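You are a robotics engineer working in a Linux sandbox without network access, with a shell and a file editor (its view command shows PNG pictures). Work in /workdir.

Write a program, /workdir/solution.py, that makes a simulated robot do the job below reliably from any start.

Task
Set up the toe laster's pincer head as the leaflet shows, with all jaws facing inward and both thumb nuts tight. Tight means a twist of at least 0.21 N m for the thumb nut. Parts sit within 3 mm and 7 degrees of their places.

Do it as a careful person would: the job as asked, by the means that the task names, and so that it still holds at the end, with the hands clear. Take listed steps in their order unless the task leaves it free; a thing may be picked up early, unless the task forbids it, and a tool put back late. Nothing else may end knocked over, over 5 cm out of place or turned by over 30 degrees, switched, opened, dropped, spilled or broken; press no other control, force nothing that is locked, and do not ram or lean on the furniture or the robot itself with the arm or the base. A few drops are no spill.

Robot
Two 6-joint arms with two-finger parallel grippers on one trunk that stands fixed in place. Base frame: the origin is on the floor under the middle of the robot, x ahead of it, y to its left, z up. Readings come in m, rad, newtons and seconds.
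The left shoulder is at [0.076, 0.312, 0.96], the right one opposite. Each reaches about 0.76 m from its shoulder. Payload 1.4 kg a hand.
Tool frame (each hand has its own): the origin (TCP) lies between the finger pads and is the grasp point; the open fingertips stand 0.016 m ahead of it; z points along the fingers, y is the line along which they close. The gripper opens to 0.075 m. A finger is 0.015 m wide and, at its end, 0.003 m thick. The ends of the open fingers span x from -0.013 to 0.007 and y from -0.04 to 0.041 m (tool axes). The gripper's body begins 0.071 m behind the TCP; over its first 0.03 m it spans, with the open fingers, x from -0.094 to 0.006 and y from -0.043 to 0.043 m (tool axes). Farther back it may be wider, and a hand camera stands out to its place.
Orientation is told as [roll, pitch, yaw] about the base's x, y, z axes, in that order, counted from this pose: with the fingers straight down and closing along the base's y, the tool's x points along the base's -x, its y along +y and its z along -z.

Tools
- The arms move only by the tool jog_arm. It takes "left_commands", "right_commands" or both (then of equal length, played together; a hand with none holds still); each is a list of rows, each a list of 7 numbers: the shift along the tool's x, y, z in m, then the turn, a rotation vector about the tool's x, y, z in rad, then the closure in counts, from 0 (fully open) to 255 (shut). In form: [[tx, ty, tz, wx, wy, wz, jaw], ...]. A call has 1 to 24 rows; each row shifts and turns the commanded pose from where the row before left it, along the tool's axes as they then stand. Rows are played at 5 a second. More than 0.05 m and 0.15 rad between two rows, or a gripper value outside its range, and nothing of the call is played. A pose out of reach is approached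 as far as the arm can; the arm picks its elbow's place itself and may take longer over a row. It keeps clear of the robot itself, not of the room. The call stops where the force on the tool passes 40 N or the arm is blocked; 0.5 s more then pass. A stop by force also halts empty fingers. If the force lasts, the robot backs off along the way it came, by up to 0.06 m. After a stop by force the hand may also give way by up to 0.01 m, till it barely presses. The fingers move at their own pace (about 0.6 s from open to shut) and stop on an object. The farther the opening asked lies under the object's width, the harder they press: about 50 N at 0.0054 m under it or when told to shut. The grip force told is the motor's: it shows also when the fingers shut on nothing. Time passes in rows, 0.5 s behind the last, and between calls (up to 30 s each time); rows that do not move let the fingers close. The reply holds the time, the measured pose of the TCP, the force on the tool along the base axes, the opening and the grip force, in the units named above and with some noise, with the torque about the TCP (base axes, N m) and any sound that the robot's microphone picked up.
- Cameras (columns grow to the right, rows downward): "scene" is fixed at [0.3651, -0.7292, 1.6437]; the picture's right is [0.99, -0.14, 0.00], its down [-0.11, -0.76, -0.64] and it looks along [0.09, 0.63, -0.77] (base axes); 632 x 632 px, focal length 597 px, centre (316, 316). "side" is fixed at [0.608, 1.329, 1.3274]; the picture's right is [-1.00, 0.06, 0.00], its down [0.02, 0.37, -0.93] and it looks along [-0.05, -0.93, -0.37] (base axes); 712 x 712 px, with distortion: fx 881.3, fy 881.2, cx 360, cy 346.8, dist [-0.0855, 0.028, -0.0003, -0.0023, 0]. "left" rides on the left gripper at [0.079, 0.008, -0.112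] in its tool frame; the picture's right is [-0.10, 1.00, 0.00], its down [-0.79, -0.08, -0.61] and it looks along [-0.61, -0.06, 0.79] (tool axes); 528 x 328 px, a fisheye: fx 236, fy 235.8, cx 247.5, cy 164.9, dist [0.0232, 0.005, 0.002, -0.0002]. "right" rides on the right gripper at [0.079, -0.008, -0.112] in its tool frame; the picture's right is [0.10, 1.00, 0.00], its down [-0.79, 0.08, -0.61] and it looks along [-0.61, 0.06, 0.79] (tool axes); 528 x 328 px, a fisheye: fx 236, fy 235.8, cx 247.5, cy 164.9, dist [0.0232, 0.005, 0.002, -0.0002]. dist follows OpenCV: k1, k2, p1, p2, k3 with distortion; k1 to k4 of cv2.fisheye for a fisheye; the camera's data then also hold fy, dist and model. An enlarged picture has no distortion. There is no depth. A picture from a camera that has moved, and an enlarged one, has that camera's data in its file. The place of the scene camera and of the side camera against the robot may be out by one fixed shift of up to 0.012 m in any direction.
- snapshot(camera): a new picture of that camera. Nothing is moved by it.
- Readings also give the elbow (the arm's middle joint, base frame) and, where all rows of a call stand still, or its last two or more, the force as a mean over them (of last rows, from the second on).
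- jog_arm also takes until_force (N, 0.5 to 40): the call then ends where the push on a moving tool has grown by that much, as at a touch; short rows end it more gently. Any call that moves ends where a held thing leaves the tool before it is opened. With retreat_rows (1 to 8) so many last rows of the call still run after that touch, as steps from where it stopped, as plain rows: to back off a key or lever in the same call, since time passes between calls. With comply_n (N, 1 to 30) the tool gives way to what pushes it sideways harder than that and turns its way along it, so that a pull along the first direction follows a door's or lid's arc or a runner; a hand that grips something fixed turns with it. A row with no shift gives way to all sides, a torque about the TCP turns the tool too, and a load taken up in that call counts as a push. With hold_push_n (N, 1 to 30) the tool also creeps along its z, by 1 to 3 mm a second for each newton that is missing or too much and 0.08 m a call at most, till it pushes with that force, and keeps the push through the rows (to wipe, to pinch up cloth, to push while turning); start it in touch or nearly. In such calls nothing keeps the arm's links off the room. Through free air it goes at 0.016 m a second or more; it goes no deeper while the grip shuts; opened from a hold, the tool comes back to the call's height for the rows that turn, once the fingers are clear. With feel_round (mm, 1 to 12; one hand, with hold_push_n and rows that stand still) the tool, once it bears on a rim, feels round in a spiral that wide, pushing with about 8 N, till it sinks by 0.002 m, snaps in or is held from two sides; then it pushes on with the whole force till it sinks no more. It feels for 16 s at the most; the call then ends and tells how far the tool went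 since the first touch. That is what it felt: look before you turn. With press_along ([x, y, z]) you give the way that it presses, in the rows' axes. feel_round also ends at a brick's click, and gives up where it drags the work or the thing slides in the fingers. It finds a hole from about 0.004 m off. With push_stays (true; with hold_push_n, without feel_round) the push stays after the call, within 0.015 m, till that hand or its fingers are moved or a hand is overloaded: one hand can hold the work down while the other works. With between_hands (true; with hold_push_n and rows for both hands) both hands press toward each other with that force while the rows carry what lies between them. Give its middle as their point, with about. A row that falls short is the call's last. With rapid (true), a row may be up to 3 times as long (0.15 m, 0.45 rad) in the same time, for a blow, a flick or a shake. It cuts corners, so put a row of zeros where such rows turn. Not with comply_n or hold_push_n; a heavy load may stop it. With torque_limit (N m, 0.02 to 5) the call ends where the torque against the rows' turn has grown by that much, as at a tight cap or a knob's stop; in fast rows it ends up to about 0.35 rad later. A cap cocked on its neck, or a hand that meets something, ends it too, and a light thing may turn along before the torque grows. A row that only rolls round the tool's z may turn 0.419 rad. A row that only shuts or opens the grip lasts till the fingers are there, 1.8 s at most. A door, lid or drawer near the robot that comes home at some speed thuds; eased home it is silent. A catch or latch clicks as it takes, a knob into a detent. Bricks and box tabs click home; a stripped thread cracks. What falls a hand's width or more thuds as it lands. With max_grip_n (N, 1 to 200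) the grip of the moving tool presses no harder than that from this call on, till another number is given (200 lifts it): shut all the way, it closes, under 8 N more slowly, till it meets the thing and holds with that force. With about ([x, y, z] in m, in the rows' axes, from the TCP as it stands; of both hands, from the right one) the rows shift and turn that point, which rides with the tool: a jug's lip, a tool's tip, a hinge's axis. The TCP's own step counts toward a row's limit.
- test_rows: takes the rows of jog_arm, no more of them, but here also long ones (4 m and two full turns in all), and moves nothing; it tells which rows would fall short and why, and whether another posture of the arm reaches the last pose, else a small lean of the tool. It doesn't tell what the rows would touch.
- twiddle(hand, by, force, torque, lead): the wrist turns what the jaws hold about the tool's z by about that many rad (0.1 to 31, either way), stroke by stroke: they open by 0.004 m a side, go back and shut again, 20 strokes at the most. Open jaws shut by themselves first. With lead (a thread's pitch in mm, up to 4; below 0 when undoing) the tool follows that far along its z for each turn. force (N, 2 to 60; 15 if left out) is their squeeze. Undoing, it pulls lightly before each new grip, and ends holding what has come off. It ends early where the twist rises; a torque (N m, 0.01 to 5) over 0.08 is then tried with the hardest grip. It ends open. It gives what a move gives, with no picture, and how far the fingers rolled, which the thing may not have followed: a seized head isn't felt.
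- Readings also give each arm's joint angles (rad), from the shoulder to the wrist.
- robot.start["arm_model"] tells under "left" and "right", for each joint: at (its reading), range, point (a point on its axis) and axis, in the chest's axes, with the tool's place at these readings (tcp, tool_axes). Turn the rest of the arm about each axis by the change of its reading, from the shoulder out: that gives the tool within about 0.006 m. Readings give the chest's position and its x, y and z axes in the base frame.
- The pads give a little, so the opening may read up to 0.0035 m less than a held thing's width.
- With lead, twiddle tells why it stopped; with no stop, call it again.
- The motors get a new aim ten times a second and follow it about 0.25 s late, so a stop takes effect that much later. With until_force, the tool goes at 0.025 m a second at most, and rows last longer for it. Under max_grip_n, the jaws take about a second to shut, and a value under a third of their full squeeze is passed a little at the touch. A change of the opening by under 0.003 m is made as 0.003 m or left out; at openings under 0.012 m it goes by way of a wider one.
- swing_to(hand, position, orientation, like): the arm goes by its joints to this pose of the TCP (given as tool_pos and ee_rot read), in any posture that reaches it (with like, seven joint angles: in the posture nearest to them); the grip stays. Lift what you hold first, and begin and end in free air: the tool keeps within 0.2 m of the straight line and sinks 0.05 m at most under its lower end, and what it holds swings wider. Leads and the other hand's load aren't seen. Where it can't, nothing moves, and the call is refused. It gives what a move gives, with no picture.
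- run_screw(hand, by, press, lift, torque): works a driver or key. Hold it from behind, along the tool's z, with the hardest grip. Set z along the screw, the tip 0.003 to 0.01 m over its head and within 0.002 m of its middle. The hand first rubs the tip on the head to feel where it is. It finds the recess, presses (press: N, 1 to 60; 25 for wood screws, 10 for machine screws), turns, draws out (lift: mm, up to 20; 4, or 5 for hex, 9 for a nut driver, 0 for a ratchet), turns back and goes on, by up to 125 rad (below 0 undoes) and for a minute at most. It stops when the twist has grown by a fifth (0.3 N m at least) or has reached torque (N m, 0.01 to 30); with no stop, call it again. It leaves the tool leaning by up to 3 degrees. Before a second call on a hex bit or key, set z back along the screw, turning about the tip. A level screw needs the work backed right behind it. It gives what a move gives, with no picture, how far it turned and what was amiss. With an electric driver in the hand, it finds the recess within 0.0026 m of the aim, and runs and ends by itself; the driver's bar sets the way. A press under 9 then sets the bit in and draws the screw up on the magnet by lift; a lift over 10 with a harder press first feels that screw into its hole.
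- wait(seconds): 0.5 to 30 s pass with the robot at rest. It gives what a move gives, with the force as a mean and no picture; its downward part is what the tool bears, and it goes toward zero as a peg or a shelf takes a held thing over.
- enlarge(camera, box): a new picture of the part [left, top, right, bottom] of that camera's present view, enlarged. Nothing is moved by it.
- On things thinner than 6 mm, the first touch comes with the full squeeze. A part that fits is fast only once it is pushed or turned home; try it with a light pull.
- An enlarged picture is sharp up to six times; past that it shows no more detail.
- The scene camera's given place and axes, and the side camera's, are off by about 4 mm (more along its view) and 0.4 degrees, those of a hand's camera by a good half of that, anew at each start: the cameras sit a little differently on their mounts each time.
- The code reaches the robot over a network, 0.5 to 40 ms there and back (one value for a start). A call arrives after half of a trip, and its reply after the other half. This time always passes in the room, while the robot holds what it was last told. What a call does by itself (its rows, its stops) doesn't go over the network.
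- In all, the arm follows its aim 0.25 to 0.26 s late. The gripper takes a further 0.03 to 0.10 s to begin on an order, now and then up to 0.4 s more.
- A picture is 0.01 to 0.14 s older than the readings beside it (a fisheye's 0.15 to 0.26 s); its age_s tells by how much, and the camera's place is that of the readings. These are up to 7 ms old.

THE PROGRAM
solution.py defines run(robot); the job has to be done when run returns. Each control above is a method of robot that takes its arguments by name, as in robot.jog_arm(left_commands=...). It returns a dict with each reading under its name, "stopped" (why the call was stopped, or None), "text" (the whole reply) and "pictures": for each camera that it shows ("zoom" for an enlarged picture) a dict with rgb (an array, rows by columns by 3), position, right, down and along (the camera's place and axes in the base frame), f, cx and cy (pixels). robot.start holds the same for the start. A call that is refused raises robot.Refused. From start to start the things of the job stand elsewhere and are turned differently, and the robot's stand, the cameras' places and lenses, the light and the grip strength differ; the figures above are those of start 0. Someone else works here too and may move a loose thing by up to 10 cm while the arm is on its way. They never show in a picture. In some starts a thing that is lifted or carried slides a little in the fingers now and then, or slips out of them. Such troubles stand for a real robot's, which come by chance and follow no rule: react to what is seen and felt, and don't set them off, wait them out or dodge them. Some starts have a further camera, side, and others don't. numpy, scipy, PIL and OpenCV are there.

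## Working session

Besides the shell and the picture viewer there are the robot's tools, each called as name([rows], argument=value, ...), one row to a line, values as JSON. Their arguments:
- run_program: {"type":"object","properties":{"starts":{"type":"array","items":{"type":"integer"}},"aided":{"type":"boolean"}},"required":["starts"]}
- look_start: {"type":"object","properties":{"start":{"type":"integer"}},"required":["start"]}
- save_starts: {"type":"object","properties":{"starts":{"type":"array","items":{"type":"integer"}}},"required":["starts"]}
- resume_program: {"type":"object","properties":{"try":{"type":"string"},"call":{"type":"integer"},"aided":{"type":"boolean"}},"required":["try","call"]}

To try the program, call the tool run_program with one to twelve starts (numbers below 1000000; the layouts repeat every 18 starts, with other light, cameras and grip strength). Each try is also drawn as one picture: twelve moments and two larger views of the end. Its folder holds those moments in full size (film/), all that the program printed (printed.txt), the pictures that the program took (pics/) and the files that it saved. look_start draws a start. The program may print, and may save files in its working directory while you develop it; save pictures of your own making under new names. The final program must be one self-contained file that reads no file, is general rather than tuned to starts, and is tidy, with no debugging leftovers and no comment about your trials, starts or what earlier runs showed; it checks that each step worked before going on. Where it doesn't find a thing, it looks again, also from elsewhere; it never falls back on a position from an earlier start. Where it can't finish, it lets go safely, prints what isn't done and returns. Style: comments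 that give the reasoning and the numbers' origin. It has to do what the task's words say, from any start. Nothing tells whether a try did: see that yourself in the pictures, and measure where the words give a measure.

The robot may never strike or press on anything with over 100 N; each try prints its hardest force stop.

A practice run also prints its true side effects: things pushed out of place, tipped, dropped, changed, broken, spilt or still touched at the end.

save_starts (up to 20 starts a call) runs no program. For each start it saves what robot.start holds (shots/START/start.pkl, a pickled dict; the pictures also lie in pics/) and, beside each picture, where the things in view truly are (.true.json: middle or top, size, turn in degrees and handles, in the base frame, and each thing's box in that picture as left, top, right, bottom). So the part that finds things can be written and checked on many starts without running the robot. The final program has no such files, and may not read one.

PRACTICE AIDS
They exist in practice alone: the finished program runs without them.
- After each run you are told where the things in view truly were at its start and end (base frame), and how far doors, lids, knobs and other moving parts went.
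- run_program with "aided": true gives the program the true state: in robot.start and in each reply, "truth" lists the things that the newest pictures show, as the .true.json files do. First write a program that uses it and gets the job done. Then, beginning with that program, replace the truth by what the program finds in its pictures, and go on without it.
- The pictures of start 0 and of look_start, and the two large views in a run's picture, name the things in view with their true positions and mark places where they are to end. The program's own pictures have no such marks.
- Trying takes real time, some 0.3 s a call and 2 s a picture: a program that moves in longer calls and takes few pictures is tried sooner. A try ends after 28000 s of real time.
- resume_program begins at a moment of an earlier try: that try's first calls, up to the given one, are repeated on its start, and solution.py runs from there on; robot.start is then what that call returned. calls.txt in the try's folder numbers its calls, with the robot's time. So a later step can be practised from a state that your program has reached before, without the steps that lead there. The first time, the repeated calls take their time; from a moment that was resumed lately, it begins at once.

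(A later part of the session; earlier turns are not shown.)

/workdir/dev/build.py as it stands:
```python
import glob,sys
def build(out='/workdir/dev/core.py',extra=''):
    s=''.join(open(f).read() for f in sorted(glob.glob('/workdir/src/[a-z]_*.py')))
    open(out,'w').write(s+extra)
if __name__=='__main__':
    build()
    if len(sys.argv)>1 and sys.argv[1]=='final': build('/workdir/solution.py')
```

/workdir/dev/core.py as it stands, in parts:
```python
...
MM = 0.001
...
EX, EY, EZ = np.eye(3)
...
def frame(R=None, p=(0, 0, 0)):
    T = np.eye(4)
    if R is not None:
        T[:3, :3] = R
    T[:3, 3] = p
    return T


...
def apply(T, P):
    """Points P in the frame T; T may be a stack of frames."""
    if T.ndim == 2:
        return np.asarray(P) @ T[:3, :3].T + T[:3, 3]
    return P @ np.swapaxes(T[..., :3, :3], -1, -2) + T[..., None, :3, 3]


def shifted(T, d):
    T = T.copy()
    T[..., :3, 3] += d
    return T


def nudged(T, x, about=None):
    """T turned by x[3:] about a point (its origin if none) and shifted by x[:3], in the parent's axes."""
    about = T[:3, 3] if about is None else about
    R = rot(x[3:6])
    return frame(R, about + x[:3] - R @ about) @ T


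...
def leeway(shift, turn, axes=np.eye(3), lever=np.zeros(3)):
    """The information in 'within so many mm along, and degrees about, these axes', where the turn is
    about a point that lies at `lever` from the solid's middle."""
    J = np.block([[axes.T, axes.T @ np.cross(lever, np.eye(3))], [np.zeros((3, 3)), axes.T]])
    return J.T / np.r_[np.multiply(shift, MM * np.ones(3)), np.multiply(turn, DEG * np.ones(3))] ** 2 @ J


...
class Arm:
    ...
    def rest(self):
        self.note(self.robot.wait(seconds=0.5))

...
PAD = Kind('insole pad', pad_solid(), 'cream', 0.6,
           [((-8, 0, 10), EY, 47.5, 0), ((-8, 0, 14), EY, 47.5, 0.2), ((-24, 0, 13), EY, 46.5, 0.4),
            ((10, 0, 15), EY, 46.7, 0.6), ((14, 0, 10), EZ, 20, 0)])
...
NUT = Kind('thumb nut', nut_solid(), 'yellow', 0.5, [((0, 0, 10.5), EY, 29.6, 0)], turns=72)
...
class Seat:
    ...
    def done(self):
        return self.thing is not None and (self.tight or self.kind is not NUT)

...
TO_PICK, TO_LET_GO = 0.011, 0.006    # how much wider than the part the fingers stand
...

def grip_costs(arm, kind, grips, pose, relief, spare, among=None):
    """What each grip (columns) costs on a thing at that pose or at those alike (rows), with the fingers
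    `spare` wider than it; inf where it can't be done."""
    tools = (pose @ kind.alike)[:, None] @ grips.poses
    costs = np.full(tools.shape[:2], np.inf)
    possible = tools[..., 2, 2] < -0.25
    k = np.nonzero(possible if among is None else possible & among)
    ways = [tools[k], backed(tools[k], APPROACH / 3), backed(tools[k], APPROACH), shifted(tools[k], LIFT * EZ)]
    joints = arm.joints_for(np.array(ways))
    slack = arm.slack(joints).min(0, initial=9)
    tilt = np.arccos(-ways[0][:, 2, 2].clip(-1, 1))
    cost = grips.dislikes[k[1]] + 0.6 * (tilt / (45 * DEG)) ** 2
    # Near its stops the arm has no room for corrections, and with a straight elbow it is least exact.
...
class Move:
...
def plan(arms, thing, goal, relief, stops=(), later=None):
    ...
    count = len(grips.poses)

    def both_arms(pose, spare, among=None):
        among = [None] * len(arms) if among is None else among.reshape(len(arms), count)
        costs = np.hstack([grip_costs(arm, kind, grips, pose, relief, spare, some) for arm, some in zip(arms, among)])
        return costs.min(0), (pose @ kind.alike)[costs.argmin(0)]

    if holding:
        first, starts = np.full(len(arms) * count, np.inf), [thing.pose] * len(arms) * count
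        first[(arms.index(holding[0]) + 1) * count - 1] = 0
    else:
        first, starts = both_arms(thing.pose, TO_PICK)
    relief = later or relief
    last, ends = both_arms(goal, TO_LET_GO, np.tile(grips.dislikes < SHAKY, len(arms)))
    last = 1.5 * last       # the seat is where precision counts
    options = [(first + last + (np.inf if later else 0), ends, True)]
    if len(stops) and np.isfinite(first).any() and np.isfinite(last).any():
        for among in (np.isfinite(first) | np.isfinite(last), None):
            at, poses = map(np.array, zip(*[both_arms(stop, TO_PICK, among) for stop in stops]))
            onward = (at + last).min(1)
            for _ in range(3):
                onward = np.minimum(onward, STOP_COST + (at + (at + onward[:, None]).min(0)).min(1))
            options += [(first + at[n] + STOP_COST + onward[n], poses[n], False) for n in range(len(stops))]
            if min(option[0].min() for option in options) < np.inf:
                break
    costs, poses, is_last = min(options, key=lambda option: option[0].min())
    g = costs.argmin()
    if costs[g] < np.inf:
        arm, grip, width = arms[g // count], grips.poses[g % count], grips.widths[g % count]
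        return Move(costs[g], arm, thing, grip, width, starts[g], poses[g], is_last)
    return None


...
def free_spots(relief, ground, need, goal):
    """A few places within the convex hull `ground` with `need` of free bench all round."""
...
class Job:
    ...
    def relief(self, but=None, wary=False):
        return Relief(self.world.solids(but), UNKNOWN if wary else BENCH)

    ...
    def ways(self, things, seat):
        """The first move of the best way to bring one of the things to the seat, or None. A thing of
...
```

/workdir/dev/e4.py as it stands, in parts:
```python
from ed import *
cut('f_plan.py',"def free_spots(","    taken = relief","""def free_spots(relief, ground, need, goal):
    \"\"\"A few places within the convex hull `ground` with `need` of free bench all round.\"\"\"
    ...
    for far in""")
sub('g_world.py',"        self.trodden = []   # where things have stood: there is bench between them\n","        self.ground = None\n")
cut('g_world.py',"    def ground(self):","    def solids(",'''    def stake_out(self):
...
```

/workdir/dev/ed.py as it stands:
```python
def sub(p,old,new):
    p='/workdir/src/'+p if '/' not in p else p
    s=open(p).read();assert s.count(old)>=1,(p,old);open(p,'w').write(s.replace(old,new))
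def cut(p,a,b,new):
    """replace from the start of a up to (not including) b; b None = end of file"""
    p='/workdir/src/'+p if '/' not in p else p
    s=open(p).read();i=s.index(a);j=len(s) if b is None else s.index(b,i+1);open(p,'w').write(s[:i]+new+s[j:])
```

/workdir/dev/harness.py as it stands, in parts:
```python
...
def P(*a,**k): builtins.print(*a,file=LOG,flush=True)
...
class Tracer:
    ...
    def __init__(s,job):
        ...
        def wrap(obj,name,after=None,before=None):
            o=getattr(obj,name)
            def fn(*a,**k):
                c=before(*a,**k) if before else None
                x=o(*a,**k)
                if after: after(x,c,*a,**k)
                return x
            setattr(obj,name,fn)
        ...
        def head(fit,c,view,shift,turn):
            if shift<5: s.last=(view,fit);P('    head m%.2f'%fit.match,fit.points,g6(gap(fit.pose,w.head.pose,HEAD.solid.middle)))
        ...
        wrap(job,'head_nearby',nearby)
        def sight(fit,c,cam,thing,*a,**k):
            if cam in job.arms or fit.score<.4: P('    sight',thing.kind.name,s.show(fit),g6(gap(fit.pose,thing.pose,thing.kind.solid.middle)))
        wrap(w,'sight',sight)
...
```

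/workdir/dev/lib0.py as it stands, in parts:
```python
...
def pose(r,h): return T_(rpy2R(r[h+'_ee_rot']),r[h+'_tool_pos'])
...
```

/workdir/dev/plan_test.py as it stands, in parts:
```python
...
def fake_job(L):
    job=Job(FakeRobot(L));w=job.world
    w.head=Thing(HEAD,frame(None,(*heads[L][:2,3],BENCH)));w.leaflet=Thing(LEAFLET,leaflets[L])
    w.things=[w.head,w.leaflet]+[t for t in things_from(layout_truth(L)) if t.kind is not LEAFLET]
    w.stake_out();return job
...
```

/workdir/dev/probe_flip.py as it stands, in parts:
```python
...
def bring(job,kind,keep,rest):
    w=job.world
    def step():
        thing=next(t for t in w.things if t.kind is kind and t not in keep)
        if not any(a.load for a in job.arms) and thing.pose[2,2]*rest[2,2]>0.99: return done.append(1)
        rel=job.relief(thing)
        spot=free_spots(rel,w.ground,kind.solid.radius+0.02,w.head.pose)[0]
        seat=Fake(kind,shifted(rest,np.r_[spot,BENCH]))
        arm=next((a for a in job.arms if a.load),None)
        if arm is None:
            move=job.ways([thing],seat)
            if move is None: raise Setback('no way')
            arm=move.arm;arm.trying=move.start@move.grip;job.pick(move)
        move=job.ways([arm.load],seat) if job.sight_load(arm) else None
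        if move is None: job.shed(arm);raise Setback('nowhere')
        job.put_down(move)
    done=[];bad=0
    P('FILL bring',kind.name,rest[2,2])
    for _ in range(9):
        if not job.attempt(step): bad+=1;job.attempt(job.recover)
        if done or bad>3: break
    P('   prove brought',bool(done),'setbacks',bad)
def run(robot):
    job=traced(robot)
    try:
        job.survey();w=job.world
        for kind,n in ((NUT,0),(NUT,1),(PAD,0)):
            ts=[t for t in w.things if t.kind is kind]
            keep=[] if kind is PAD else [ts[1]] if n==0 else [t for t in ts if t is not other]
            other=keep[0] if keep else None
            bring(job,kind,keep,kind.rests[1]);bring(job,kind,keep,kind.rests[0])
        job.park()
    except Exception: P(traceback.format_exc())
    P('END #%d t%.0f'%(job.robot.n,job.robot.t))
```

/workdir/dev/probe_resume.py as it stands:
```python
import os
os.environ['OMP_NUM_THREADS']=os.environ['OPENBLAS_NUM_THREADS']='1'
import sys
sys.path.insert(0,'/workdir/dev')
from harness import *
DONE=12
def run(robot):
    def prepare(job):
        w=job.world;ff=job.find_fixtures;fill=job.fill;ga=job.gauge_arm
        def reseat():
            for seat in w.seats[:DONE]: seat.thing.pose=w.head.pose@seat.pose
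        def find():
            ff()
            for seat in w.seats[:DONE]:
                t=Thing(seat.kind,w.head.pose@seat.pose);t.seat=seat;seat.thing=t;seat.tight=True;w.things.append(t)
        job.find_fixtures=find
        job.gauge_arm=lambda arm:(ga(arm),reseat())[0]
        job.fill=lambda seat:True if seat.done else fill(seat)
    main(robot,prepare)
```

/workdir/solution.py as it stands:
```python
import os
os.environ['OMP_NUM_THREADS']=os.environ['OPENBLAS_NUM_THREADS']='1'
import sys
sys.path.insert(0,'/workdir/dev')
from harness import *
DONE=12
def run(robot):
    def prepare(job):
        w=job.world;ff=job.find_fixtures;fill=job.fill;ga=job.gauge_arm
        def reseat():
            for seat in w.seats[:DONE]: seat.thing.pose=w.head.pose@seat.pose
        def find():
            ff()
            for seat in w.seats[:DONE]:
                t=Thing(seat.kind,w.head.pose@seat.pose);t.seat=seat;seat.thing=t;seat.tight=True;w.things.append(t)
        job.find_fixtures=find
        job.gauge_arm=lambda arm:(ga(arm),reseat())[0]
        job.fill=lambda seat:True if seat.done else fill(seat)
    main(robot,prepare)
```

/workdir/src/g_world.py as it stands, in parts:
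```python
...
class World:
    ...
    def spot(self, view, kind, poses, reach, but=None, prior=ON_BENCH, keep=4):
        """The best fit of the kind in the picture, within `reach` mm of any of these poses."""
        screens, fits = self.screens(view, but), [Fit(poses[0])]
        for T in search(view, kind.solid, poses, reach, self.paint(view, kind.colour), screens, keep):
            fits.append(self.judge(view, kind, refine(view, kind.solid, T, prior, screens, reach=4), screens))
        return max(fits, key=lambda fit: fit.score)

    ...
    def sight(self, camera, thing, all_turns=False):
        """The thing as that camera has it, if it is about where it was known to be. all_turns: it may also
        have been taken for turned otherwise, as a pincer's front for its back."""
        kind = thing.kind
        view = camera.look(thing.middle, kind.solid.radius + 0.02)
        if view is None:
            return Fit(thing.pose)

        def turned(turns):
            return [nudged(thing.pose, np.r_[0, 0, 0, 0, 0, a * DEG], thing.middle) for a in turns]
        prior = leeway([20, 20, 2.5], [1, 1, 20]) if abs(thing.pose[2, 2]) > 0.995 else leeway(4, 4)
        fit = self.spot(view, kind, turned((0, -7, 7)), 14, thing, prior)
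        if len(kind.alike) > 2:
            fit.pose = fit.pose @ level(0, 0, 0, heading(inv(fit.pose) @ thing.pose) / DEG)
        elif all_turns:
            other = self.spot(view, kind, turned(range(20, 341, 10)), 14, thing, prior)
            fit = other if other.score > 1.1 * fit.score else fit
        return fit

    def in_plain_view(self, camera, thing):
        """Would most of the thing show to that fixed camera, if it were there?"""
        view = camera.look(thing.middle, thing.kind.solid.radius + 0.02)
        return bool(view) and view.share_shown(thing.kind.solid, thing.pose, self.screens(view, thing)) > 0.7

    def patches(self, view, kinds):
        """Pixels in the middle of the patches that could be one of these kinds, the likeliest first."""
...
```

resume_program(try="050_start328", call=781, aided=true)

```text
start 328: the program crashed; ended at 1241 s after 0 calls; force stops 0; side effects: none; picture: runs/051_start328/film.png
truly, at the start (base frame, m): toe pincer middle [0.243, -0.545, 0.777], turned 136.0 degrees; corner pincer middle [0.264, 0.114, 0.777], turned -132.0 degrees; corner pincer middle [0.213, -0.148, 0.777], turned 88.0 degrees; side pincer middle [0.336, 0.26, 0.783], turned -90.0 degrees; side pincer middle [0.256, -0.339, 0.783], turned -81.0 degrees; side pincer middle [0.337, 0.168, 0.783], turned -90.0 degrees; side pincer middle [0.337, 0.122, 0.783], turned -90.0 degrees; insole pad middle [0.418, 0.012, 0.75], turned 116.0 degrees; last guide middle [0.527, -0.331, 0.759], turned 103.0 degrees; wiper plate middle [0.583, 0.152, 0.745], turned -135.0 degrees; wiper plate middle [0.465, -0.502, 0.745], turned 79.0 degrees; thumb nut middle [0.57, -0.146, 0.748], turned 10.0 degrees; thumb nut middle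 [0.191, -0.48, 0.748], turned 0.0 degrees; pincer holder middle [0.269, -0.393, 0.75], turned -81.0 degrees; pincer holder middle [0.341, 0.191, 0.75], turned -90.0 degrees
truly, at the end (base frame, m): 
Traceback (most recent call last):
  File "solution.py", line 19, in run
    main(robot,prepare)
    ~~~~^^^^^^^^^^^^^^^
  File "/workdir/dev/harness.py", line 98, in main
    job=traced(robot)
  File "/workdir/dev/harness.py", line 96, in traced
    job=Job(Counting(robot));Tracer(job);return job
  File "/workdir/dev/core.py", line 1889, in __init__
    self.robot, self.world = robot, World(robot)
                                    ~~~~~^^^^^^^
  File "/workdir/dev/core.py", line 1583, in __init__
    self.arms = [Arm(robot, side) for side in MIRROR]
                 ~~~^^^^^^^^^^^^^
  File "/workdir/dev/core.py", line 688, in __init__
    self.lens = robot.start['pictures'][side]
                ~~~~~~~~~~~~~~~~~~~~~~~^^^^^^
KeyError: 'left'
```

```bash
cd /workdir/dev; python3 - <<'E'
s=open('probe_resume.py').read()
s=s.replace("def run(robot):\n","""def run(robot):
    start=dict(robot.wait(seconds=0.5));start['pictures']={}
    for c in ('scene','left','right','side'):
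        try: start['pictures'][c]=robot.snapshot(camera=c)['pictures'][c]
        except robot.Refused: pass
    robot.start=start
""")
open('probe_resume.py','w').write(s)
E
cp probe_resume.py ../solution.py
```

```text
(no output)
```

resume_program(try="050_start328", call=781, aided=true)

```text
start 328: the program ran to its end; ended at 1940 s after 312 calls; force stops 0; side effects: none; picture: runs/052_start328/film.png
truly, at the start (base frame, m): toe pincer middle [0.243, -0.545, 0.777], turned 136.0 degrees; corner pincer middle [0.264, 0.114, 0.777], turned -132.0 degrees; corner pincer middle [0.213, -0.148, 0.777], turned 88.0 degrees; side pincer middle [0.336, 0.26, 0.783], turned -90.0 degrees; side pincer middle [0.256, -0.339, 0.783], turned -81.0 degrees; side pincer middle [0.337, 0.168, 0.783], turned -90.0 degrees; side pincer middle [0.337, 0.122, 0.783], turned -90.0 degrees; insole pad middle [0.418, 0.012, 0.75], turned 116.0 degrees; last guide middle [0.527, -0.331, 0.759], turned 103.0 degrees; wiper plate middle [0.583, 0.152, 0.745], turned -135.0 degrees; wiper plate middle [0.465, -0.502, 0.745], turned 79.0 degrees; thumb nut middle [0.57, -0.146, 0.748], turned 10.0 degrees; thumb nut middle [0.191, -0.48, 0.748], turned 0.0 degrees; pincer holder middle [0.269, -0.393, 0.75], turned -81.0 degrees; pincer holder middle [0.341, 0.191, 0.75], turned -90.0 degrees
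truly, at the end (base frame, m): toe pincer middle [0.449, -0.15, 0.789], turned -90.0 degrees; corner pincer middle [0.432, -0.116, 0.789], turned -44.0 degrees; corner pincer middle [0.432, -0.185, 0.789], turned -137.0 degrees; side pincer middle [0.354, -0.203, 0.789], turned 170.0 degrees; side pincer middle [0.396, -0.097, 0.789], turned -13.0 degrees; side pincer middle [0.355, -0.096, 0.789], turned 10.0 degrees; side pincer middle [0.396, -0.203, 0.789], turned -167.0 degrees; insole pad middle [0.385, -0.15, 0.8], turned -90.0 degrees; last guide middle [0.29, -0.15, 0.799], turned -90.0 degrees; wiper plate middle [0.415, -0.08, 0.833], turned -90.0 degrees; wiper plate middle [0.415, -0.22, 0.833], turned 90.0 degrees; thumb nut middle [0.347, -0.262, 0.846], turned -131.0 degrees; thumb nut middle [0.347, -0.038, 0.846], turned 132.0 degrees; pincer holder middle [0.269, -0.393, 0.75], turned -81.0 degrees
```

```bash
cd /workdir; cp fallback_050.py solution.py; grep -v -E 'tz |head m|^      v' runs/052_start328/o.txt | cut -c1-150 | head -90
```

```text
fixtures [376 -152 740]y0 [633 -215 746]y-8 [np.float64(-1.15), np.float64(-1.15)] #13 t1264 r21
gauged left 9 [379 -151 740]y0 [-9 -3 -2] [-0.2 0.3 -0.7 -0.2 0.5 0.8] #37 t1314 r67
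gauged right 9 [382 -150 740]y0 [-15 -5 4] [0.5 0.7 0.2 -4.2 -0.3 1.1] #59 t1368 r114
  scan scene v001 #70 t1372 r126 missing []
    + pincer holder [336 187 740]y1 
    + pincer holder [267 -394 740]y9 
    + thumb nut [382 -362 740]y2 
FILL thumb nut #70 t1372 r126
  way thumb nut right [382 -362 740]y2 cost 0.6 tilt 0>0 w30 seat #70 t1372 r130
    sight thumb nut v002 s0.56 m0.61 f0.93 n175 [-1.4 -0.1 -5.4 0.2 -0.0 0.0]
      line 1 [1.7 0.2 -1.1 0.2 -0.3 0.0] F [0 1 -1]
    sight thumb nut v003 s0.58 m0.63 f0.93 n175 [-0.1 -1.7 -0.4 0.1 -0.1 -0.0]
      line 1 [1.2 -1.5 -2.2 -0.1 -0.1 -0.1] F [-0 0 3]
      settle 0 [0.2 0.0 -3.6 0.2 -0.0 0.1] F [-4 0 11]
      line 1 [1.5 -0.5 3.9 -0.2 -0.6 -0.0] F [1 -0 -0]
    load v004 s0.53 m0.59 f0.93 n151 [-2.2 -0.6 0.4 0.0 -0.7 -0.0] w28.9
  way thumb nut right held cost 0.0 tilt 1>1 w30 seat #87 t1396 r153
    load v005 s0.53 m0.58 f0.93 n151 [-0.0 -0.0 0.1 0.0 0.0 0.0] w28.9
      line 1 [0.1 -0.3 0.6 0.2 -0.0 -0.2] F [0 0 -0]
      settle 1 [0.1 -0.3 0.6 0.2 -0.0 -0.2] F [0 0 -0]
    load v007 s0.56 m0.61 f0.93 n152 [-0.0 -0.0 -0.0 -0.1 -0.2 0.1] w28.9
      settle 1 [-0.4 -0.4 -0.8 0.1 0.2 -0.1] F [1 0 -1]
      sink 0 [0.6 0.3 0.4 0.1 -0.4 0.0] F [-0 0 -1]
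    load v009 s0.55 m0.60 f0.95 n152 [0.0 0.0 -0.0 -0.0 -0.0 0.1] w28.9
      line 1 [0.7 -0.3 0.2 -0.0 -0.0 0.2] F [-0 -0 -0]
   inspect thumb nut v011 s0.19 m0.22 f0.53 n169 [-0.0 0.0 -0.3 -0.1 -0.1 -0.0] #113 t1461 r239
Setback: the thumb nut does not sit in its place.
  scan right v012 #121 t1474 r252 missing []
    + thumb nut [356 -257 859]y37T152 v013 s0.63 m0.67 f0.93 n215
  way thumb nut right [356 -257 859]y12T152 cost 7.5 tilt 53>10 w30 stop [427 -367 755]y25T90 #121 t1474 r292
    sight thumb nut v014 s0.65 m0.70 f0.76 n181 [-3.9 -2.0 0.5 -0.4 1.0 -0.1]
      line 1 [1.3 -0.6 1.4 -0.2 -0.5 -0.0] F [1 0 -1]
    sight thumb nut v015 s0.64 m0.69 f0.80 n182 [0.8 -0.6 0.8 -0.1 -0.0 0.1]
      line 1 [0.9 -0.2 1.3 -0.2 -0.5 0.2] F [0 -0 -0]
      settle 1 [0.9 -0.2 -0.7 -0.2 -0.5 0.2] F [0 -0 -0]
      line 1 [1.6 0.5 2.5 0.2 -0.2 0.2] F [-0 -0 -1]
    load v016 s0.59 m0.64 f0.88 n173 [-0.9 -0.6 1.2 0.3 0.8 0.0] w28.9
  way thumb nut right held cost 5.2 tilt 53>9 w30 stop [427 -367 755]y25T90 #132 t1521 r353
    load v017 s0.61 m0.66 f0.90 n171 [-0.1 0.0 0.0 0.0 0.5 -0.1] w28.9
      line 1 [-1.9 -0.2 -2.2 -0.0 0.3 -0.1] F [0 0 0]
      settle 1 [-0.5 -0.3 -0.7 0.0 -0.1 0.1] F [0 0 -0]
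      line 1 [1.7 -0.1 -0.1 -0.1 -0.5 -0.1] F [-0 -0 -1]
      line 1 [2.8 -0.5 4.5 -0.1 -0.4 0.1] F [-0 -1 -1]
  way thumb nut right [426 -366 755]y25T90 cost 2.2 tilt 40>50 w30 seat #140 t1561 r395
    sight thumb nut v018 s0.67 m0.73 f0.86 n178 [1.4 0.4 0.8 0.7 -1.5 0.6]
      line 1 [0.6 -1.0 -0.2 0.1 -0.4 0.0] F [-1 -1 1]
      settle 1 [-0.1 -0.3 0.6 0.1 -0.2 0.1] F [-0 -1 0]
      line 1 [2.3 -0.7 1.9 -0.1 -0.3 -0.0] F [-0 0 -2]
    load v019 s0.66 m0.72 f0.85 n156 [-2.3 -0.7 0.2 0.3 -0.1 0.1] w28.9
  way thumb nut right held cost 1.1 tilt 42>50 w30 seat #150 t1576 r409
    load v020 s0.61 m0.68 f0.85 n150 [0.2 -0.1 -0.2 0.1 0.2 0.3] w28.9
      line 1 [-0.1 -0.3 0.2 -0.3 0.1 0.0] F [-1 0 -0]
      settle 1 [-0.1 -0.3 0.2 -0.3 0.1 0.0] F [-1 0 -0]
    load v022 s0.61 m0.67 f0.84 n151 [0.1 -0.0 -0.2 0.0 0.0 0.2] w28.9
      settle 1 [-0.1 -0.1 -0.8 -0.1 -0.2 -0.2] F [0 -0 -0]
      sink 0 [0.1 0.5 -0.8 0.1 0.2 0.2] F [-3 1 4]
    load v024 s0.65 m0.72 f0.85 n153 [0.4 -0.0 0.2 0.0 -1.3 -0.0] w28.9
      line 1 [-0.4 0.4 -0.3 -0.1 0.2 0.1] F [-0 -0 -0]
   inspect thumb nut v026 s0.76 m0.83 f0.82 n179 [-0.2 -0.1 8.0 0.2 -0.0 -0.0] #171 t1596 r442
      line 1 [-1.6 -1.4 -0.7 -0.1 0.3 0.0] F [-0 1 0]
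      settle 1 [0.3 -0.8 -1.0 0.0 -0.1 -0.1] F [1 1 0]
      settle 1 [0.6 -0.6 -0.3 -0.3 -0.4 0.1] F [-1 1 1]
      settle 1 [-0.7 -0.1 0.5 -0.1 0.1 -0.1] F [0 -0 1]
      settle 1 [-0.4 -0.1 0.7 0.3 0.2 -0.1] F [1 -0 1]
      settle 1 [0.9 -0.2 0.5 0.1 -0.2 0.0] F [-1 1 0]
      settle 1 [0.1 -0.4 1.5 0.1 -0.2 -0.1] F [-1 0 0]
      settle 1 [0.4 0.2 0.7 0.0 -0.0 0.0] F [-0 -1 0]
      settle 1 [-0.5 -0.1 -0.2 0.2 0.3 -0.3] F [-1 1 0]
      settle 1 [0.9 0.6 0.2 0.2 -0.2 -0.1] F [-1 1 0]
      settle 1 [-0.5 -0.0 1.3 -0.0 0.2 -0.1] F [-0 -0 -0]
      settle 1 [0.2 -0.4 0.5 0.1 0.1 0.1] F [-0 -0 -0]
      settle 1 [0.9 -0.5 0.3 0.0 -0.2 0.0] F [-1 -0 -1]
      settle 1 [-0.4 0.6 1.1 0.2 -0.1 0.2] F [0 0 -1]
      settle 1 [0.7 -0.2 1.4 -0.1 -0.2 0.2] F [-1 1 -1]
      settle 1 [-0.5 -0.1 0.6 -0.0 0.2 0.0] F [0 0 -1]
      STOP#279 jog_arm stopped in row 17 (right hand): the torque grew by the amount asked; the commanded pose is now the measured one
   prove True #303 t1931 r775
      line 1 [0.8 0.7 2.4 -0.0 -0.3 -0.1] F [-0 0 -0]
   inspect thumb nut v028 s0.76 m0.82 f0.78 n195 [0.1 -0.1 -0.1 0.2 0.1 -0.0] #306 t1934 r778
The head is set up and both thumb nuts are tight.
END #307 t1940
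```

```bash
cd /workdir/dev; export OMP_NUM_THREADS=1 OPENBLAS_NUM_THREADS=1; python3 - <<'E'
from ed import *
sub('g_world.py','''        """The thing as that camera has it, if it is about where it was known to be. all_turns: it may also
        have been taken for turned otherwise, as a pincer's front for its back."""''','''        """The thing as that camera has it, if it is about where it was known to be. all_turns: it may also
        have been taken for turned otherwise, as a pincer's front for its back, or a nut's top for its foot."""''')
sub('g_world.py','''        prior = leeway([20, 20, 2.5], [1, 1, 20]) if abs(thing.pose[2, 2]) > 0.995 else leeway(4, 4)
''','''        flat = abs(thing.pose[2, 2]) > 0.995
        prior = leeway([20, 20, 2.5], [1, 1, 20]) if flat else leeway(4, 4)
''')
sub('g_world.py','''            fit = other if other.score > 1.1 * fit.score else fit
        return fit
''','''            fit = other if other.score > 1.1 * fit.score else fit
        if all_turns and flat and kind in (NUT, PAD):
            # Their outline is the same either way up, but the foot shows more edges: the collar, the socket.
            known = shifted(fit.pose, (thing.pose - fit.pose)[2, 3] * EZ)
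            other = self.spot(view, kind, [nudged(known, np.r_[0, 0, 0, np.pi * known[:3, 0]], apply(known, kind.solid.middle))],
                              5, thing, prior)
            fit = max(fit, other, key=lambda fit: fit.score * fit.points ** 0.3)
        return fit
''')
s=open('harness.py').read()
s=s.replace("""        def sight(fit,c,cam,thing,*a,**k):
""","""        def spotted(fit,c,*a,**k): s.spots.append(fit)
        s.spots=[];wrap(w,'spot',spotted)
        def sight(fit,c,cam,thing,*a,**k):
            if k.get('all_turns') and thing.kind in (NUT,PAD) and abs(thing.pose[2,2])>0.995: P('    updown',thing.kind.name,'known %+.0f'%thing.pose[2,2],*['| %+.0f s%.2f n%d k%.2f z%.1f'%(q.pose[2,2],q.score,q.points,q.score*q.points**.3,(apply(q.pose,thing.kind.solid.middle)-thing.middle)[2]/MM) for q in s.spots[-2-(thing.kind is PAD):]])
""")
open('harness.py','w').write(s)
E
python3 build.py; python3 dead.py; cp probe_flip.py ../solution.py
```

```text
never read: ['_', '__init__']
unused in hover {'head'}
unused in goes_in {'head'}
long lines []
```

run_program(starts=[328,331,325], aided=true)

```text
start 328: the simulator could not run this start; take another

start 331: the program did not end by itself; ended at 255 s after 134 calls; force stops 0; side effects: none; picture: runs/053_start331/film.png
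truly, at the start (base frame, m): toe pincer middle [0.604, -0.353, 0.777], turned 80.0 degrees; corner pincer middle [0.477, 0.107, 0.777], turned -45.0 degrees; corner pincer middle [0.299, -0.454, 0.76], turned 166.0 degrees; side pincer middle [0.306, 0.201, 0.783], turned -92.0 degrees; side pincer middle [0.288, -0.298, 0.783], turned -74.0 degrees; side pincer middle [0.303, 0.109, 0.783], turned -92.0 degrees; side pincer middle [0.301, 0.063, 0.783], turned -92.0 degrees; insole pad middle [0.584, 0.1, 0.75], turned -2.0 degrees; last guide middle [0.636, -0.211, 0.759], turned 67.0 degrees; wiper plate middle [0.383, 0.399, 0.745], turned 100.0 degrees; wiper plate middle [0.542, -0.443, 0.745], turned 84.0 degrees; thumb nut middle [0.283, -0.075, 0.748], turned -60.0 degrees; thumb nut middle [0.628, -0.116, 0.748], turned -86.0 degrees; pincer holder middle [0.308, 0.132, 0.75], turned -92.0 degrees; pincer holder middle [0.307, -0.35, 0.75], turned -74.0 degrees
truly, at the end (base frame, m): toe pincer middle [0.604, -0.353, 0.777], turned 80.0 degrees; corner pincer middle [0.477, 0.107, 0.777], turned -45.0 degrees; corner pincer middle [0.299, -0.454, 0.76], turned 166.0 degrees; side pincer middle [0.306, 0.201, 0.783], turned -92.0 degrees; side pincer middle [0.288, -0.298, 0.783], turned -74.0 degrees; side pincer middle [0.303, 0.109, 0.783], turned -92.0 degrees; side pincer middle [0.301, 0.063, 0.783], turned -92.0 degrees; insole pad middle [0.584, 0.1, 0.75], turned -2.0 degrees; last guide middle [0.636, -0.211, 0.759], turned 67.0 degrees; wiper plate middle [0.383, 0.399, 0.745], turned 100.0 degrees; wiper plate middle [0.542, -0.443, 0.745], turned 84.0 degrees; thumb nut middle [0.283, -0.075, 0.748], turned -60.0 degrees; thumb nut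 middle [0.628, -0.116, 0.748], turned -86.0 degrees; pincer holder middle [0.307, -0.35, 0.75], turned -74.0 degrees

start 325: the simulator could not run this start; take another
```

```bash
cd /workdir; cp fallback_050.py solution.py; free -m; df -h /workdir /tmp | cat; ps aux --sort=-rss | head -8 | cut -c1-170; ls -d runs/053*; tail -n 22 runs/053_start331/o.txt | cut -c1-170; cat runs/053_start331/printed.txt | tail; tail -n 3 runs/053_start331/calls.txt; cat /sys/fs/cgroup/memory.max /sys/fs/cgroup/memory.events 2>/dev/null
```

```text
               total        used        free      shared  buff/cache   available
Mem:            3984         307        3745          13         111        3677
Swap:              0           0           0
Filesystem      Size  Used Avail Use% Mounted on
/dev/vda        252G  9.4G   72G  12% /
/dev/vda        252G  9.4G   72G  12% /
USER       PID %CPU %MEM    VSZ   RSS TTY      STAT START   TIME COMMAND
root         1  0.4  0.3  67252 14476 ?        S<Ll Dec29   7:29 /process_api --firecracker-init --addr 0.0.0.0:2024 --max-ws-buffer-size 32768 --block-local-connections 
agent    13687  0.0  0.1   7112  4236 ?        R    00:13   0:00 ps aux --sort=-rss
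agent      435  0.0  0.0   6128  3300 ?        Ss   Dec29   0:01 bash /dev/fd/3
agent    13679  0.0  0.0   6128  3292 ?        S    00:13   0:00 bash /dev/fd/3
agent    13689  0.0  0.0   7696  3288 ?        S    00:13   0:00 cut -c1-170
agent    13688  0.0  0.0   7696  3160 ?        S    00:13   0:00 head -8
runs/053_start325
runs/053_start328
runs/053_start331
    + thumb nut [285 -71 740]y-1 
    + thumb nut [629 -114 740]y2 
    + corner pincer [482 113 740]y-135 
    + side pincer [292 -293 745]y-165 
    + side pincer [313 205 746]y178 
    + side pincer [307 68 746]y177 
    + side pincer [309 113 746]y178 
  scan right v002 #72 t118 r144 missing []
    + corner pincer [292 -486 750]y69T67 v003 s0.70 m0.72 f0.93 n452
FILL bring thumb nut -0.9999999999867817
  NO WAY thumb nut #72 t118 r380
Setback: no way.
  NO WAY thumb nut #89 t154 r649
Setback: no way.
  NO WAY thumb nut #104 t154 r902
Setback: no way.
  NO WAY thumb nut #119 t154 r1155
Setback: no way.
   prove brought False setbacks 4
FILL bring thumb nut 1.0
   prove brought True setbacks 0
FILL bring thumb nut -0.9999999999867817
132 254.7 s enlarge
133 255.0 s enlarge
134 255.3 s enlarge
```

```bash
cd /workdir/dev; export OMP_NUM_THREADS=1 OPENBLAS_NUM_THREADS=1; tail -n 4 ../runs/053_start328/o.txt ../runs/053_start325/o.txt 2>&1 | cut -c1-150; python3 - <<'E'
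s=open('probe_flip.py').read()
s=s.replace("thing.pose[2,2]*rest[2,2]>0.99","thing.pose[2,2]*rest[2,2]>0.85")
s=s.replace("for kind,n in ((NUT,0),(NUT,1),(PAD,0)):","for kind,n in ((NUT,0),(PAD,0)):")
s=s.replace("bring(job,kind,keep,kind.rests[1]);","T=frame(rot(-25*DEG*EY))@kind.rests[1];T=shifted(T,-apply(T,kind.solid.corners)[:,2].min()*EZ)\n            bring(job,kind,keep,T);")
s=s.replace("if done or bad>3","if done or bad>2")
open('probe_flip.py','w').write(s)
E
cat > t.py <<'E'
from rest_test import *
import resource
class Fake:
    def __init__(s,kind,T): s.kind,s.T=kind,T
    def goal(s,head): return s.T
for L in (7,):
  for kind in (NUT,PAD):
   for sgn in (-25,25):
    t0=time.time();job=fake_job(L);w=job.world
    t=[t for t in w.things if t.kind is kind][0]
    T=frame(rot(sgn*DEG*EY))@kind.rests[1];T=shifted(T,-apply(T,kind.solid.corners)[:,2].min()*EZ)
    spot=free_spots(job.relief(t),w.ground,kind.solid.radius+0.02,w.head.pose)[0]
    m=job.ways([t],Fake(kind,shifted(T,np.r_[spot,BENCH])))
    print(L,kind.name,sgn,m and round(m.cost,1),'%.0fs'%(time.time()-t0),resource.getrusage(resource.RUSAGE_SELF).ru_maxrss//1000,'MB',flush=True)
E
timeout 500 python3 t.py
```

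```text
==> ../runs/053_start328/o.txt <==
  NO WAY thumb nut #141 t97 r1635
Setback: no way.
  NO WAY thumb nut #156 t97 r1814
Setback: no way.

==> ../runs/053_start325/o.txt <==
  NO WAY thumb nut #143 t101 r1682
Setback: no way.
  NO WAY thumb nut #158 t101 r9175
Setback: no way.
7 thumb nut -25 11.3 118s 216 MB
7 thumb nut 25 11.7 125s 231 MB
7 insole pad -25 10.7 1s 330 MB
7 insole pad 25 17.1 15s 540 MB
```

```bash
cd /workdir/dev; export OMP_NUM_THREADS=1 OPENBLAS_NUM_THREADS=1; python3 - <<'E'
from ed import *
sub('f_plan.py','''def grip_costs(arm, kind, grips, pose, relief, spare, among=None):
    """What each grip (columns) costs on a thing at that pose or at those alike (rows), with the fingers
    `spare` wider than it; inf where it can't be done."""
    tools = (pose @ kind.alike)[:, None] @ grips.poses
''','''def grip_costs(arm, kind, grips, pose, relief, spare, among=None, every=1):
    """What each grip (columns) costs on a thing at that pose or at every so many of those alike (rows),
    with the fingers `spare` wider than it; inf where it can't be done."""
    tools = (pose @ kind.alike[::every])[:, None] @ grips.poses
''')
cut('f_plan.py','    def both_arms(pose, spare, among=None):','    else:\n        first, starts','''    def both_arms(pose, spare, among=None, every=1):
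        """Each grip's cost, and a function that gives for a grip the pose, of those alike, in which it costs that."""
        among = [None] * len(arms) if among is None else among.reshape(len(arms), count)
        costs = np.hstack([grip_costs(arm, kind, grips, pose, relief, spare, some, every) for arm, some in zip(arms, among)])
        return costs.min(0), lambda g: pose @ kind.alike[every * costs[:, g].argmin()]

    if holding:
        first, start = np.full(len(arms) * count, np.inf), lambda g: thing.pose
        first[(arms.index(holding[0]) + 1) * count - 1] = 0
''')
sub('f_plan.py','first, starts = both_arms(thing.pose, TO_PICK)','first, start = both_arms(thing.pose, TO_PICK)')
sub('f_plan.py','last, ends = both_arms(','last, end = both_arms(')
sub('f_plan.py','(np.inf if later else 0), ends, True)]','(np.inf if later else 0), end, True)]')
sub('f_plan.py','''            at, poses = map(np.array, zip(*[both_arms(stop, TO_PICK, among) for stop in stops]))
''','''            # On the open bench, every fourth of a nut's turns, 20 degrees apart, is choice enough.
            at, poses = zip(*[both_arms(stop, TO_PICK, among, 4) for stop in stops])
            at = np.array(at)
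''')
sub('f_plan.py','    costs, poses, is_last = min(','    costs, pose, is_last = min(')
sub('f_plan.py','starts[g], poses[g], is_last)','start(g), pose(g), is_last)')
E
python3 build.py; python3 dead.py; grep -n -A42 '^def plan(' core.py
(timeout 400 python3 rest_test.py 1 thumb:1:1:1:1:1:1:1:1:1:1:2:2:2 > /tmp/r1.txt 2>&1 &); timeout 400 python3 t.py; timeout 300 python3 plan_test.py 4 7 10 13; cat /tmp/r1.txt
```

```text
never read: ['_', '__init__']
unused in hover {'head'}
unused in goes_in {'head'}
long lines []
1276:def plan(arms, thing, goal, relief, stops=(), later=None):
1277-    """The first move of the cheapest way to the goal, by up to four of the stops; None if there is none.
1278-    A thing that is in a hand starts out in the grip that it has. later: if the thing's turn has not yet
1279-    come, the relief as it will then be; it has to wait at a stop."""
1280-    kind, grips = thing.kind, thing.kind.grips
1281-    holding = [arm for arm in arms if arm.load is thing]
1282-    if holding:
1283-        grips = grips.and_also(inv(holding[0].grip), holding[0].held_width)
1284-    count = len(grips.poses)
1285-
1286-    def both_arms(pose, spare, among=None, every=1):
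1287-        """Each grip's cost, and a function that gives for a grip the pose, of those alike, in which it costs that."""
1288-        among = [None] * len(arms) if among is None else among.reshape(len(arms), count)
1289-        costs = np.hstack([grip_costs(arm, kind, grips, pose, relief, spare, some, every) for arm, some in zip(arms, among)])
1290-        return costs.min(0), lambda g: pose @ kind.alike[every * costs[:, g].argmin()]
1291-
1292-    if holding:
1293-        first, start = np.full(len(arms) * count, np.inf), lambda g: thing.pose
1294-        first[(arms.index(holding[0]) + 1) * count - 1] = 0
1295-    else:
1296-        first, start = both_arms(thing.pose, TO_PICK)
1297-    relief = later or relief
1298-    last, end = both_arms(goal, TO_LET_GO, np.tile(grips.dislikes < SHAKY, len(arms)))
1299-    last = 1.5 * last       # the seat is where precision counts
1300-    options = [(first + last + (np.inf if later else 0), end, True)]
1301-    if len(stops) and np.isfinite(first).any() and np.isfinite(last).any():
1302-        for among in (np.isfinite(first) | np.isfinite(last), None):
1303-            # On the open bench, every fourth of a nut's turns, 20 degrees apart, is choice enough.
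1304-            at, poses = zip(*[both_arms(stop, TO_PICK, among, 4) for stop in stops])
1305-            at = np.array(at)
1306-            onward = (at + last).min(1)
1307-            for _ in range(3):
1308-                onward = np.minimum(onward, STOP_COST + (at + (at + onward[:, None]).min(0)).min(1))
1309-            options += [(first + at[n] + STOP_COST + onward[n], poses[n], False) for n in range(len(stops))]
1310-            if min(option[0].min() for option in options) < np.inf:
1311-                break
1312-    costs, pose, is_last = min(options, key=lambda option: option[0].min())
1313-    g = costs.argmin()
1314-    if costs[g] < np.inf:
1315-        arm, grip, width = arms[g // count], grips.poses[g % count], grips.widths[g % count]
1316-        return Move(costs[g], arm, thing, grip, width, start(g), pose(g), is_last)
1317-    return None
1318-
7 thumb nut -25 12.2 32s 206 MB
7 thumb nut 25 11.8 37s 215 MB
7 insole pad -25 10.7 1s 215 MB
7 insole pad 25 17.1 17s 217 MB
4: to:R0.0/0 co:R1.4/0 co:R4.4/10>R1.4/0 si:R0.0/0 si:R0.9/10 si:R1.3/10 si:R3.8/36 in:L6.5/0>R1.8/10 la:R1.1/0 wi:L2.6/20 wi:R1.8/0 th:R0.6/0~r34 th:R0.9/10~r34 78s
7: to:(co)R2.5p50@180/20>R3.5/20>R0.1/10 co:R3.8/24 co:R9.8/10>R6.2/60>R1.4/0 si:R0.3/0 si:R0.0/0 si:R0.2/0 si:R2.5/20 in:L7.9/30>L2.6/20 la:R5.4/40>R0.1/10 wi:L6.7/0>L2.3/10 wi:R2.0/0 th:L1.1/0~l34 th:R3.5/30~r34 111s
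10: to:(in)L2.8d30_50@150/40>(th)R3.3d75_50@-90/49>R4.1/0>R0.7/30 co:R3.8/29 co:L6.9/0>R3.8/29 si:R1.3/30 si:R3.2/29 si:L3.1/0>R0.1/10 si:L4.2/36 in:L7.8/50 la:R1.2/10 wi:L9.0/30>L3.0/30 wi:R2.3/10 th:R2.4/30~l26 th:R4.4/40~r34 74s
thumb 1 [-0. -0. -1.] L 2 [ 0.33 -0.09] R9.3/47lean>R2.5/60~r34 18s
thumb 1 [-0. -0. -1.] L 0 [0.4  0.09] L8.5/47lean>R2.1/40~r28 13s
thumb 1 [-0. -0. -1.] L 4 [ 0.47 -0.49] R8.5/47lean>L2.2/50~r34 22s
thumb 1 [-0. -0. -1.] L 8 [ 0.36 -0.33] R9.3/47lean>L2.5/60~r34 16s
thumb 1 [-0. -0. -1.] L 3 [ 0.46 -0.42] R11.3/38lean>R5.6/5>R2.1/40~r34 60s
thumb 1 [-0. -0. -1.] L 10 [0.49 0.17] L8.5/47lean>R2.2/50~r34 16s
thumb 1 [-0. -0. -1.] L 2 [ 0.32 -0.04] R8.5/28lean>R2.2/50~r34 18s
thumb 1 [-0. -0. -1.] L 8 [0.25 0.  ] L8.5/38lean>R2.2/50~l34 25s
thumb 1 [-0. -0. -1.] L 9 [ 0.41 -0.29] R11.5/38lean>R5.6/11>R2.1/40~r34 57s
thumb 1 [-0. -0. -1.] L 7 [ 0.27 -0.15] L8.5/28lean>L2.1/40~l34 21s
thumb 2 [-0.7 -0.7  0. ] L 7 [ 0.5  -0.34] R5.7/5>R2.1/40~l34 17s
thumb 2 [-0.7 -0.7  0. ] L 10 [0.51 0.1 ] L5.7/11>R2.2/40~l26 14s
thumb 2 [-0.7 -0.7  0. ] L 16 [0.6  0.25] L6.2/21>R2.5/40~l34 14s
```

```bash
cd /workdir/dev; pkill -f rest_test; pkill -f plan_test; python3 build.py; cp probe_flip.py ../solution.py
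```

```text
(no output)
```

run_program(starts=[331,325], aided=true)

```text
start 331: the program ran to its end; ended at 479 s after 235 calls; force stops 0; side effects: none; picture: runs/054_start331/film.png
truly, at the start (base frame, m): toe pincer middle [0.604, -0.353, 0.777], turned 80.0 degrees; corner pincer middle [0.477, 0.107, 0.777], turned -45.0 degrees; corner pincer middle [0.299, -0.454, 0.76], turned 166.0 degrees; side pincer middle [0.306, 0.201, 0.783], turned -92.0 degrees; side pincer middle [0.288, -0.298, 0.783], turned -74.0 degrees; side pincer middle [0.303, 0.109, 0.783], turned -92.0 degrees; side pincer middle [0.301, 0.063, 0.783], turned -92.0 degrees; insole pad middle [0.584, 0.1, 0.75], turned -2.0 degrees; last guide middle [0.636, -0.211, 0.759], turned 67.0 degrees; wiper plate middle [0.383, 0.399, 0.745], turned 100.0 degrees; wiper plate middle [0.542, -0.443, 0.745], turned 84.0 degrees; thumb nut middle [0.283, -0.075, 0.748], turned -60.0 degrees; thumb nut middle [0.628, -0.116, 0.748], turned -86.0 degrees; pincer holder middle [0.308, 0.132, 0.75], turned -92.0 degrees; pincer holder middle [0.307, -0.35, 0.75], turned -74.0 degrees
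truly, at the end (base frame, m): toe pincer middle [0.604, -0.353, 0.777], turned 80.0 degrees; corner pincer middle [0.477, 0.107, 0.777], turned -45.0 degrees; corner pincer middle [0.299, -0.454, 0.76], turned 166.0 degrees; side pincer middle [0.306, 0.201, 0.783], turned -92.0 degrees; side pincer middle [0.288, -0.298, 0.783], turned -74.0 degrees; side pincer middle [0.303, 0.109, 0.783], turned -92.0 degrees; side pincer middle [0.301, 0.063, 0.783], turned -92.0 degrees; insole pad middle [0.538, 0.206, 0.75], turned 0.0 degrees; last guide middle [0.636, -0.211, 0.759], turned 67.0 degrees; wiper plate middle [0.383, 0.399, 0.745], turned 100.0 degrees; wiper plate middle [0.542, -0.443, 0.745], turned 84.0 degrees; thumb nut middle [0.407, 0.13, 0.748], turned -58.0 degrees; thumb nut middle [0.628, -0.116, 0.748], turned -86.0 degrees; pincer holder middle [0.307, -0.35, 0.75], turned -74.0 degrees

start 325: the program ran to its end; ended at 683 s after 292 calls; force stops 0; side effects: none; picture: runs/054_start325/film.png
truly, at the start (base frame, m): toe pincer middle [0.394, -0.17, 0.777], turned -94.0 degrees; corner pincer middle [0.205, 0.14, 0.777], turned -112.0 degrees; corner pincer middle [0.446, -0.18, 0.777], turned 50.0 degrees; side pincer middle [0.246, 0.344, 0.783], turned -90.0 degrees; side pincer middle [0.214, -0.2, 0.783], turned -82.0 degrees; side pincer middle [0.246, 0.252, 0.783], turned -90.0 degrees; side pincer middle [0.246, 0.206, 0.783], turned -90.0 degrees; insole pad middle [0.322, 0.493, 0.75], turned -126.0 degrees; last guide middle [0.216, -0.025, 0.759], turned -169.0 degrees; wiper plate middle [0.471, 0.366, 0.745], turned 170.0 degrees; wiper plate middle [0.44, -0.364, 0.745], turned 92.0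 degrees; thumb nut middle [0.399, 0.163, 0.748], turned 20.0 degrees; thumb nut middle [0.51, -0.168, 0.748], turned -86.0 degrees; pincer holder middle [0.25, 0.275, 0.75], turned -90.0 degrees; pincer holder middle [0.226, -0.254, 0.75], turned -82.0 degrees
truly, at the end (base frame, m): toe pincer middle [0.394, -0.17, 0.777], turned -94.0 degrees; corner pincer middle [0.205, 0.14, 0.777], turned -112.0 degrees; corner pincer middle [0.446, -0.18, 0.777], turned 50.0 degrees; side pincer middle [0.246, 0.344, 0.783], turned -90.0 degrees; side pincer middle [0.214, -0.2, 0.783], turned -82.0 degrees; side pincer middle [0.246, 0.252, 0.783], turned -90.0 degrees; side pincer middle [0.246, 0.206, 0.783], turned -90.0 degrees; insole pad middle [0.343, 0.218, 0.75], turned -44.0 degrees; last guide middle [0.216, -0.025, 0.759], turned -169.0 degrees; wiper plate middle [0.471, 0.366, 0.745], turned 170.0 degrees; wiper plate middle [0.44, -0.364, 0.745], turned 92.0 degrees; thumb nut middle [0.399, 0.163, 0.748], turned 20.0 degrees; thumb nut middle [0.347, -0.261, 0.748], turned 89.0 degrees; pincer holder middle [0.25, 0.275, 0.75], turned -90.0 degrees; pincer holder middle [0.226, -0.254, 0.75], turned -82.0 degrees
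```

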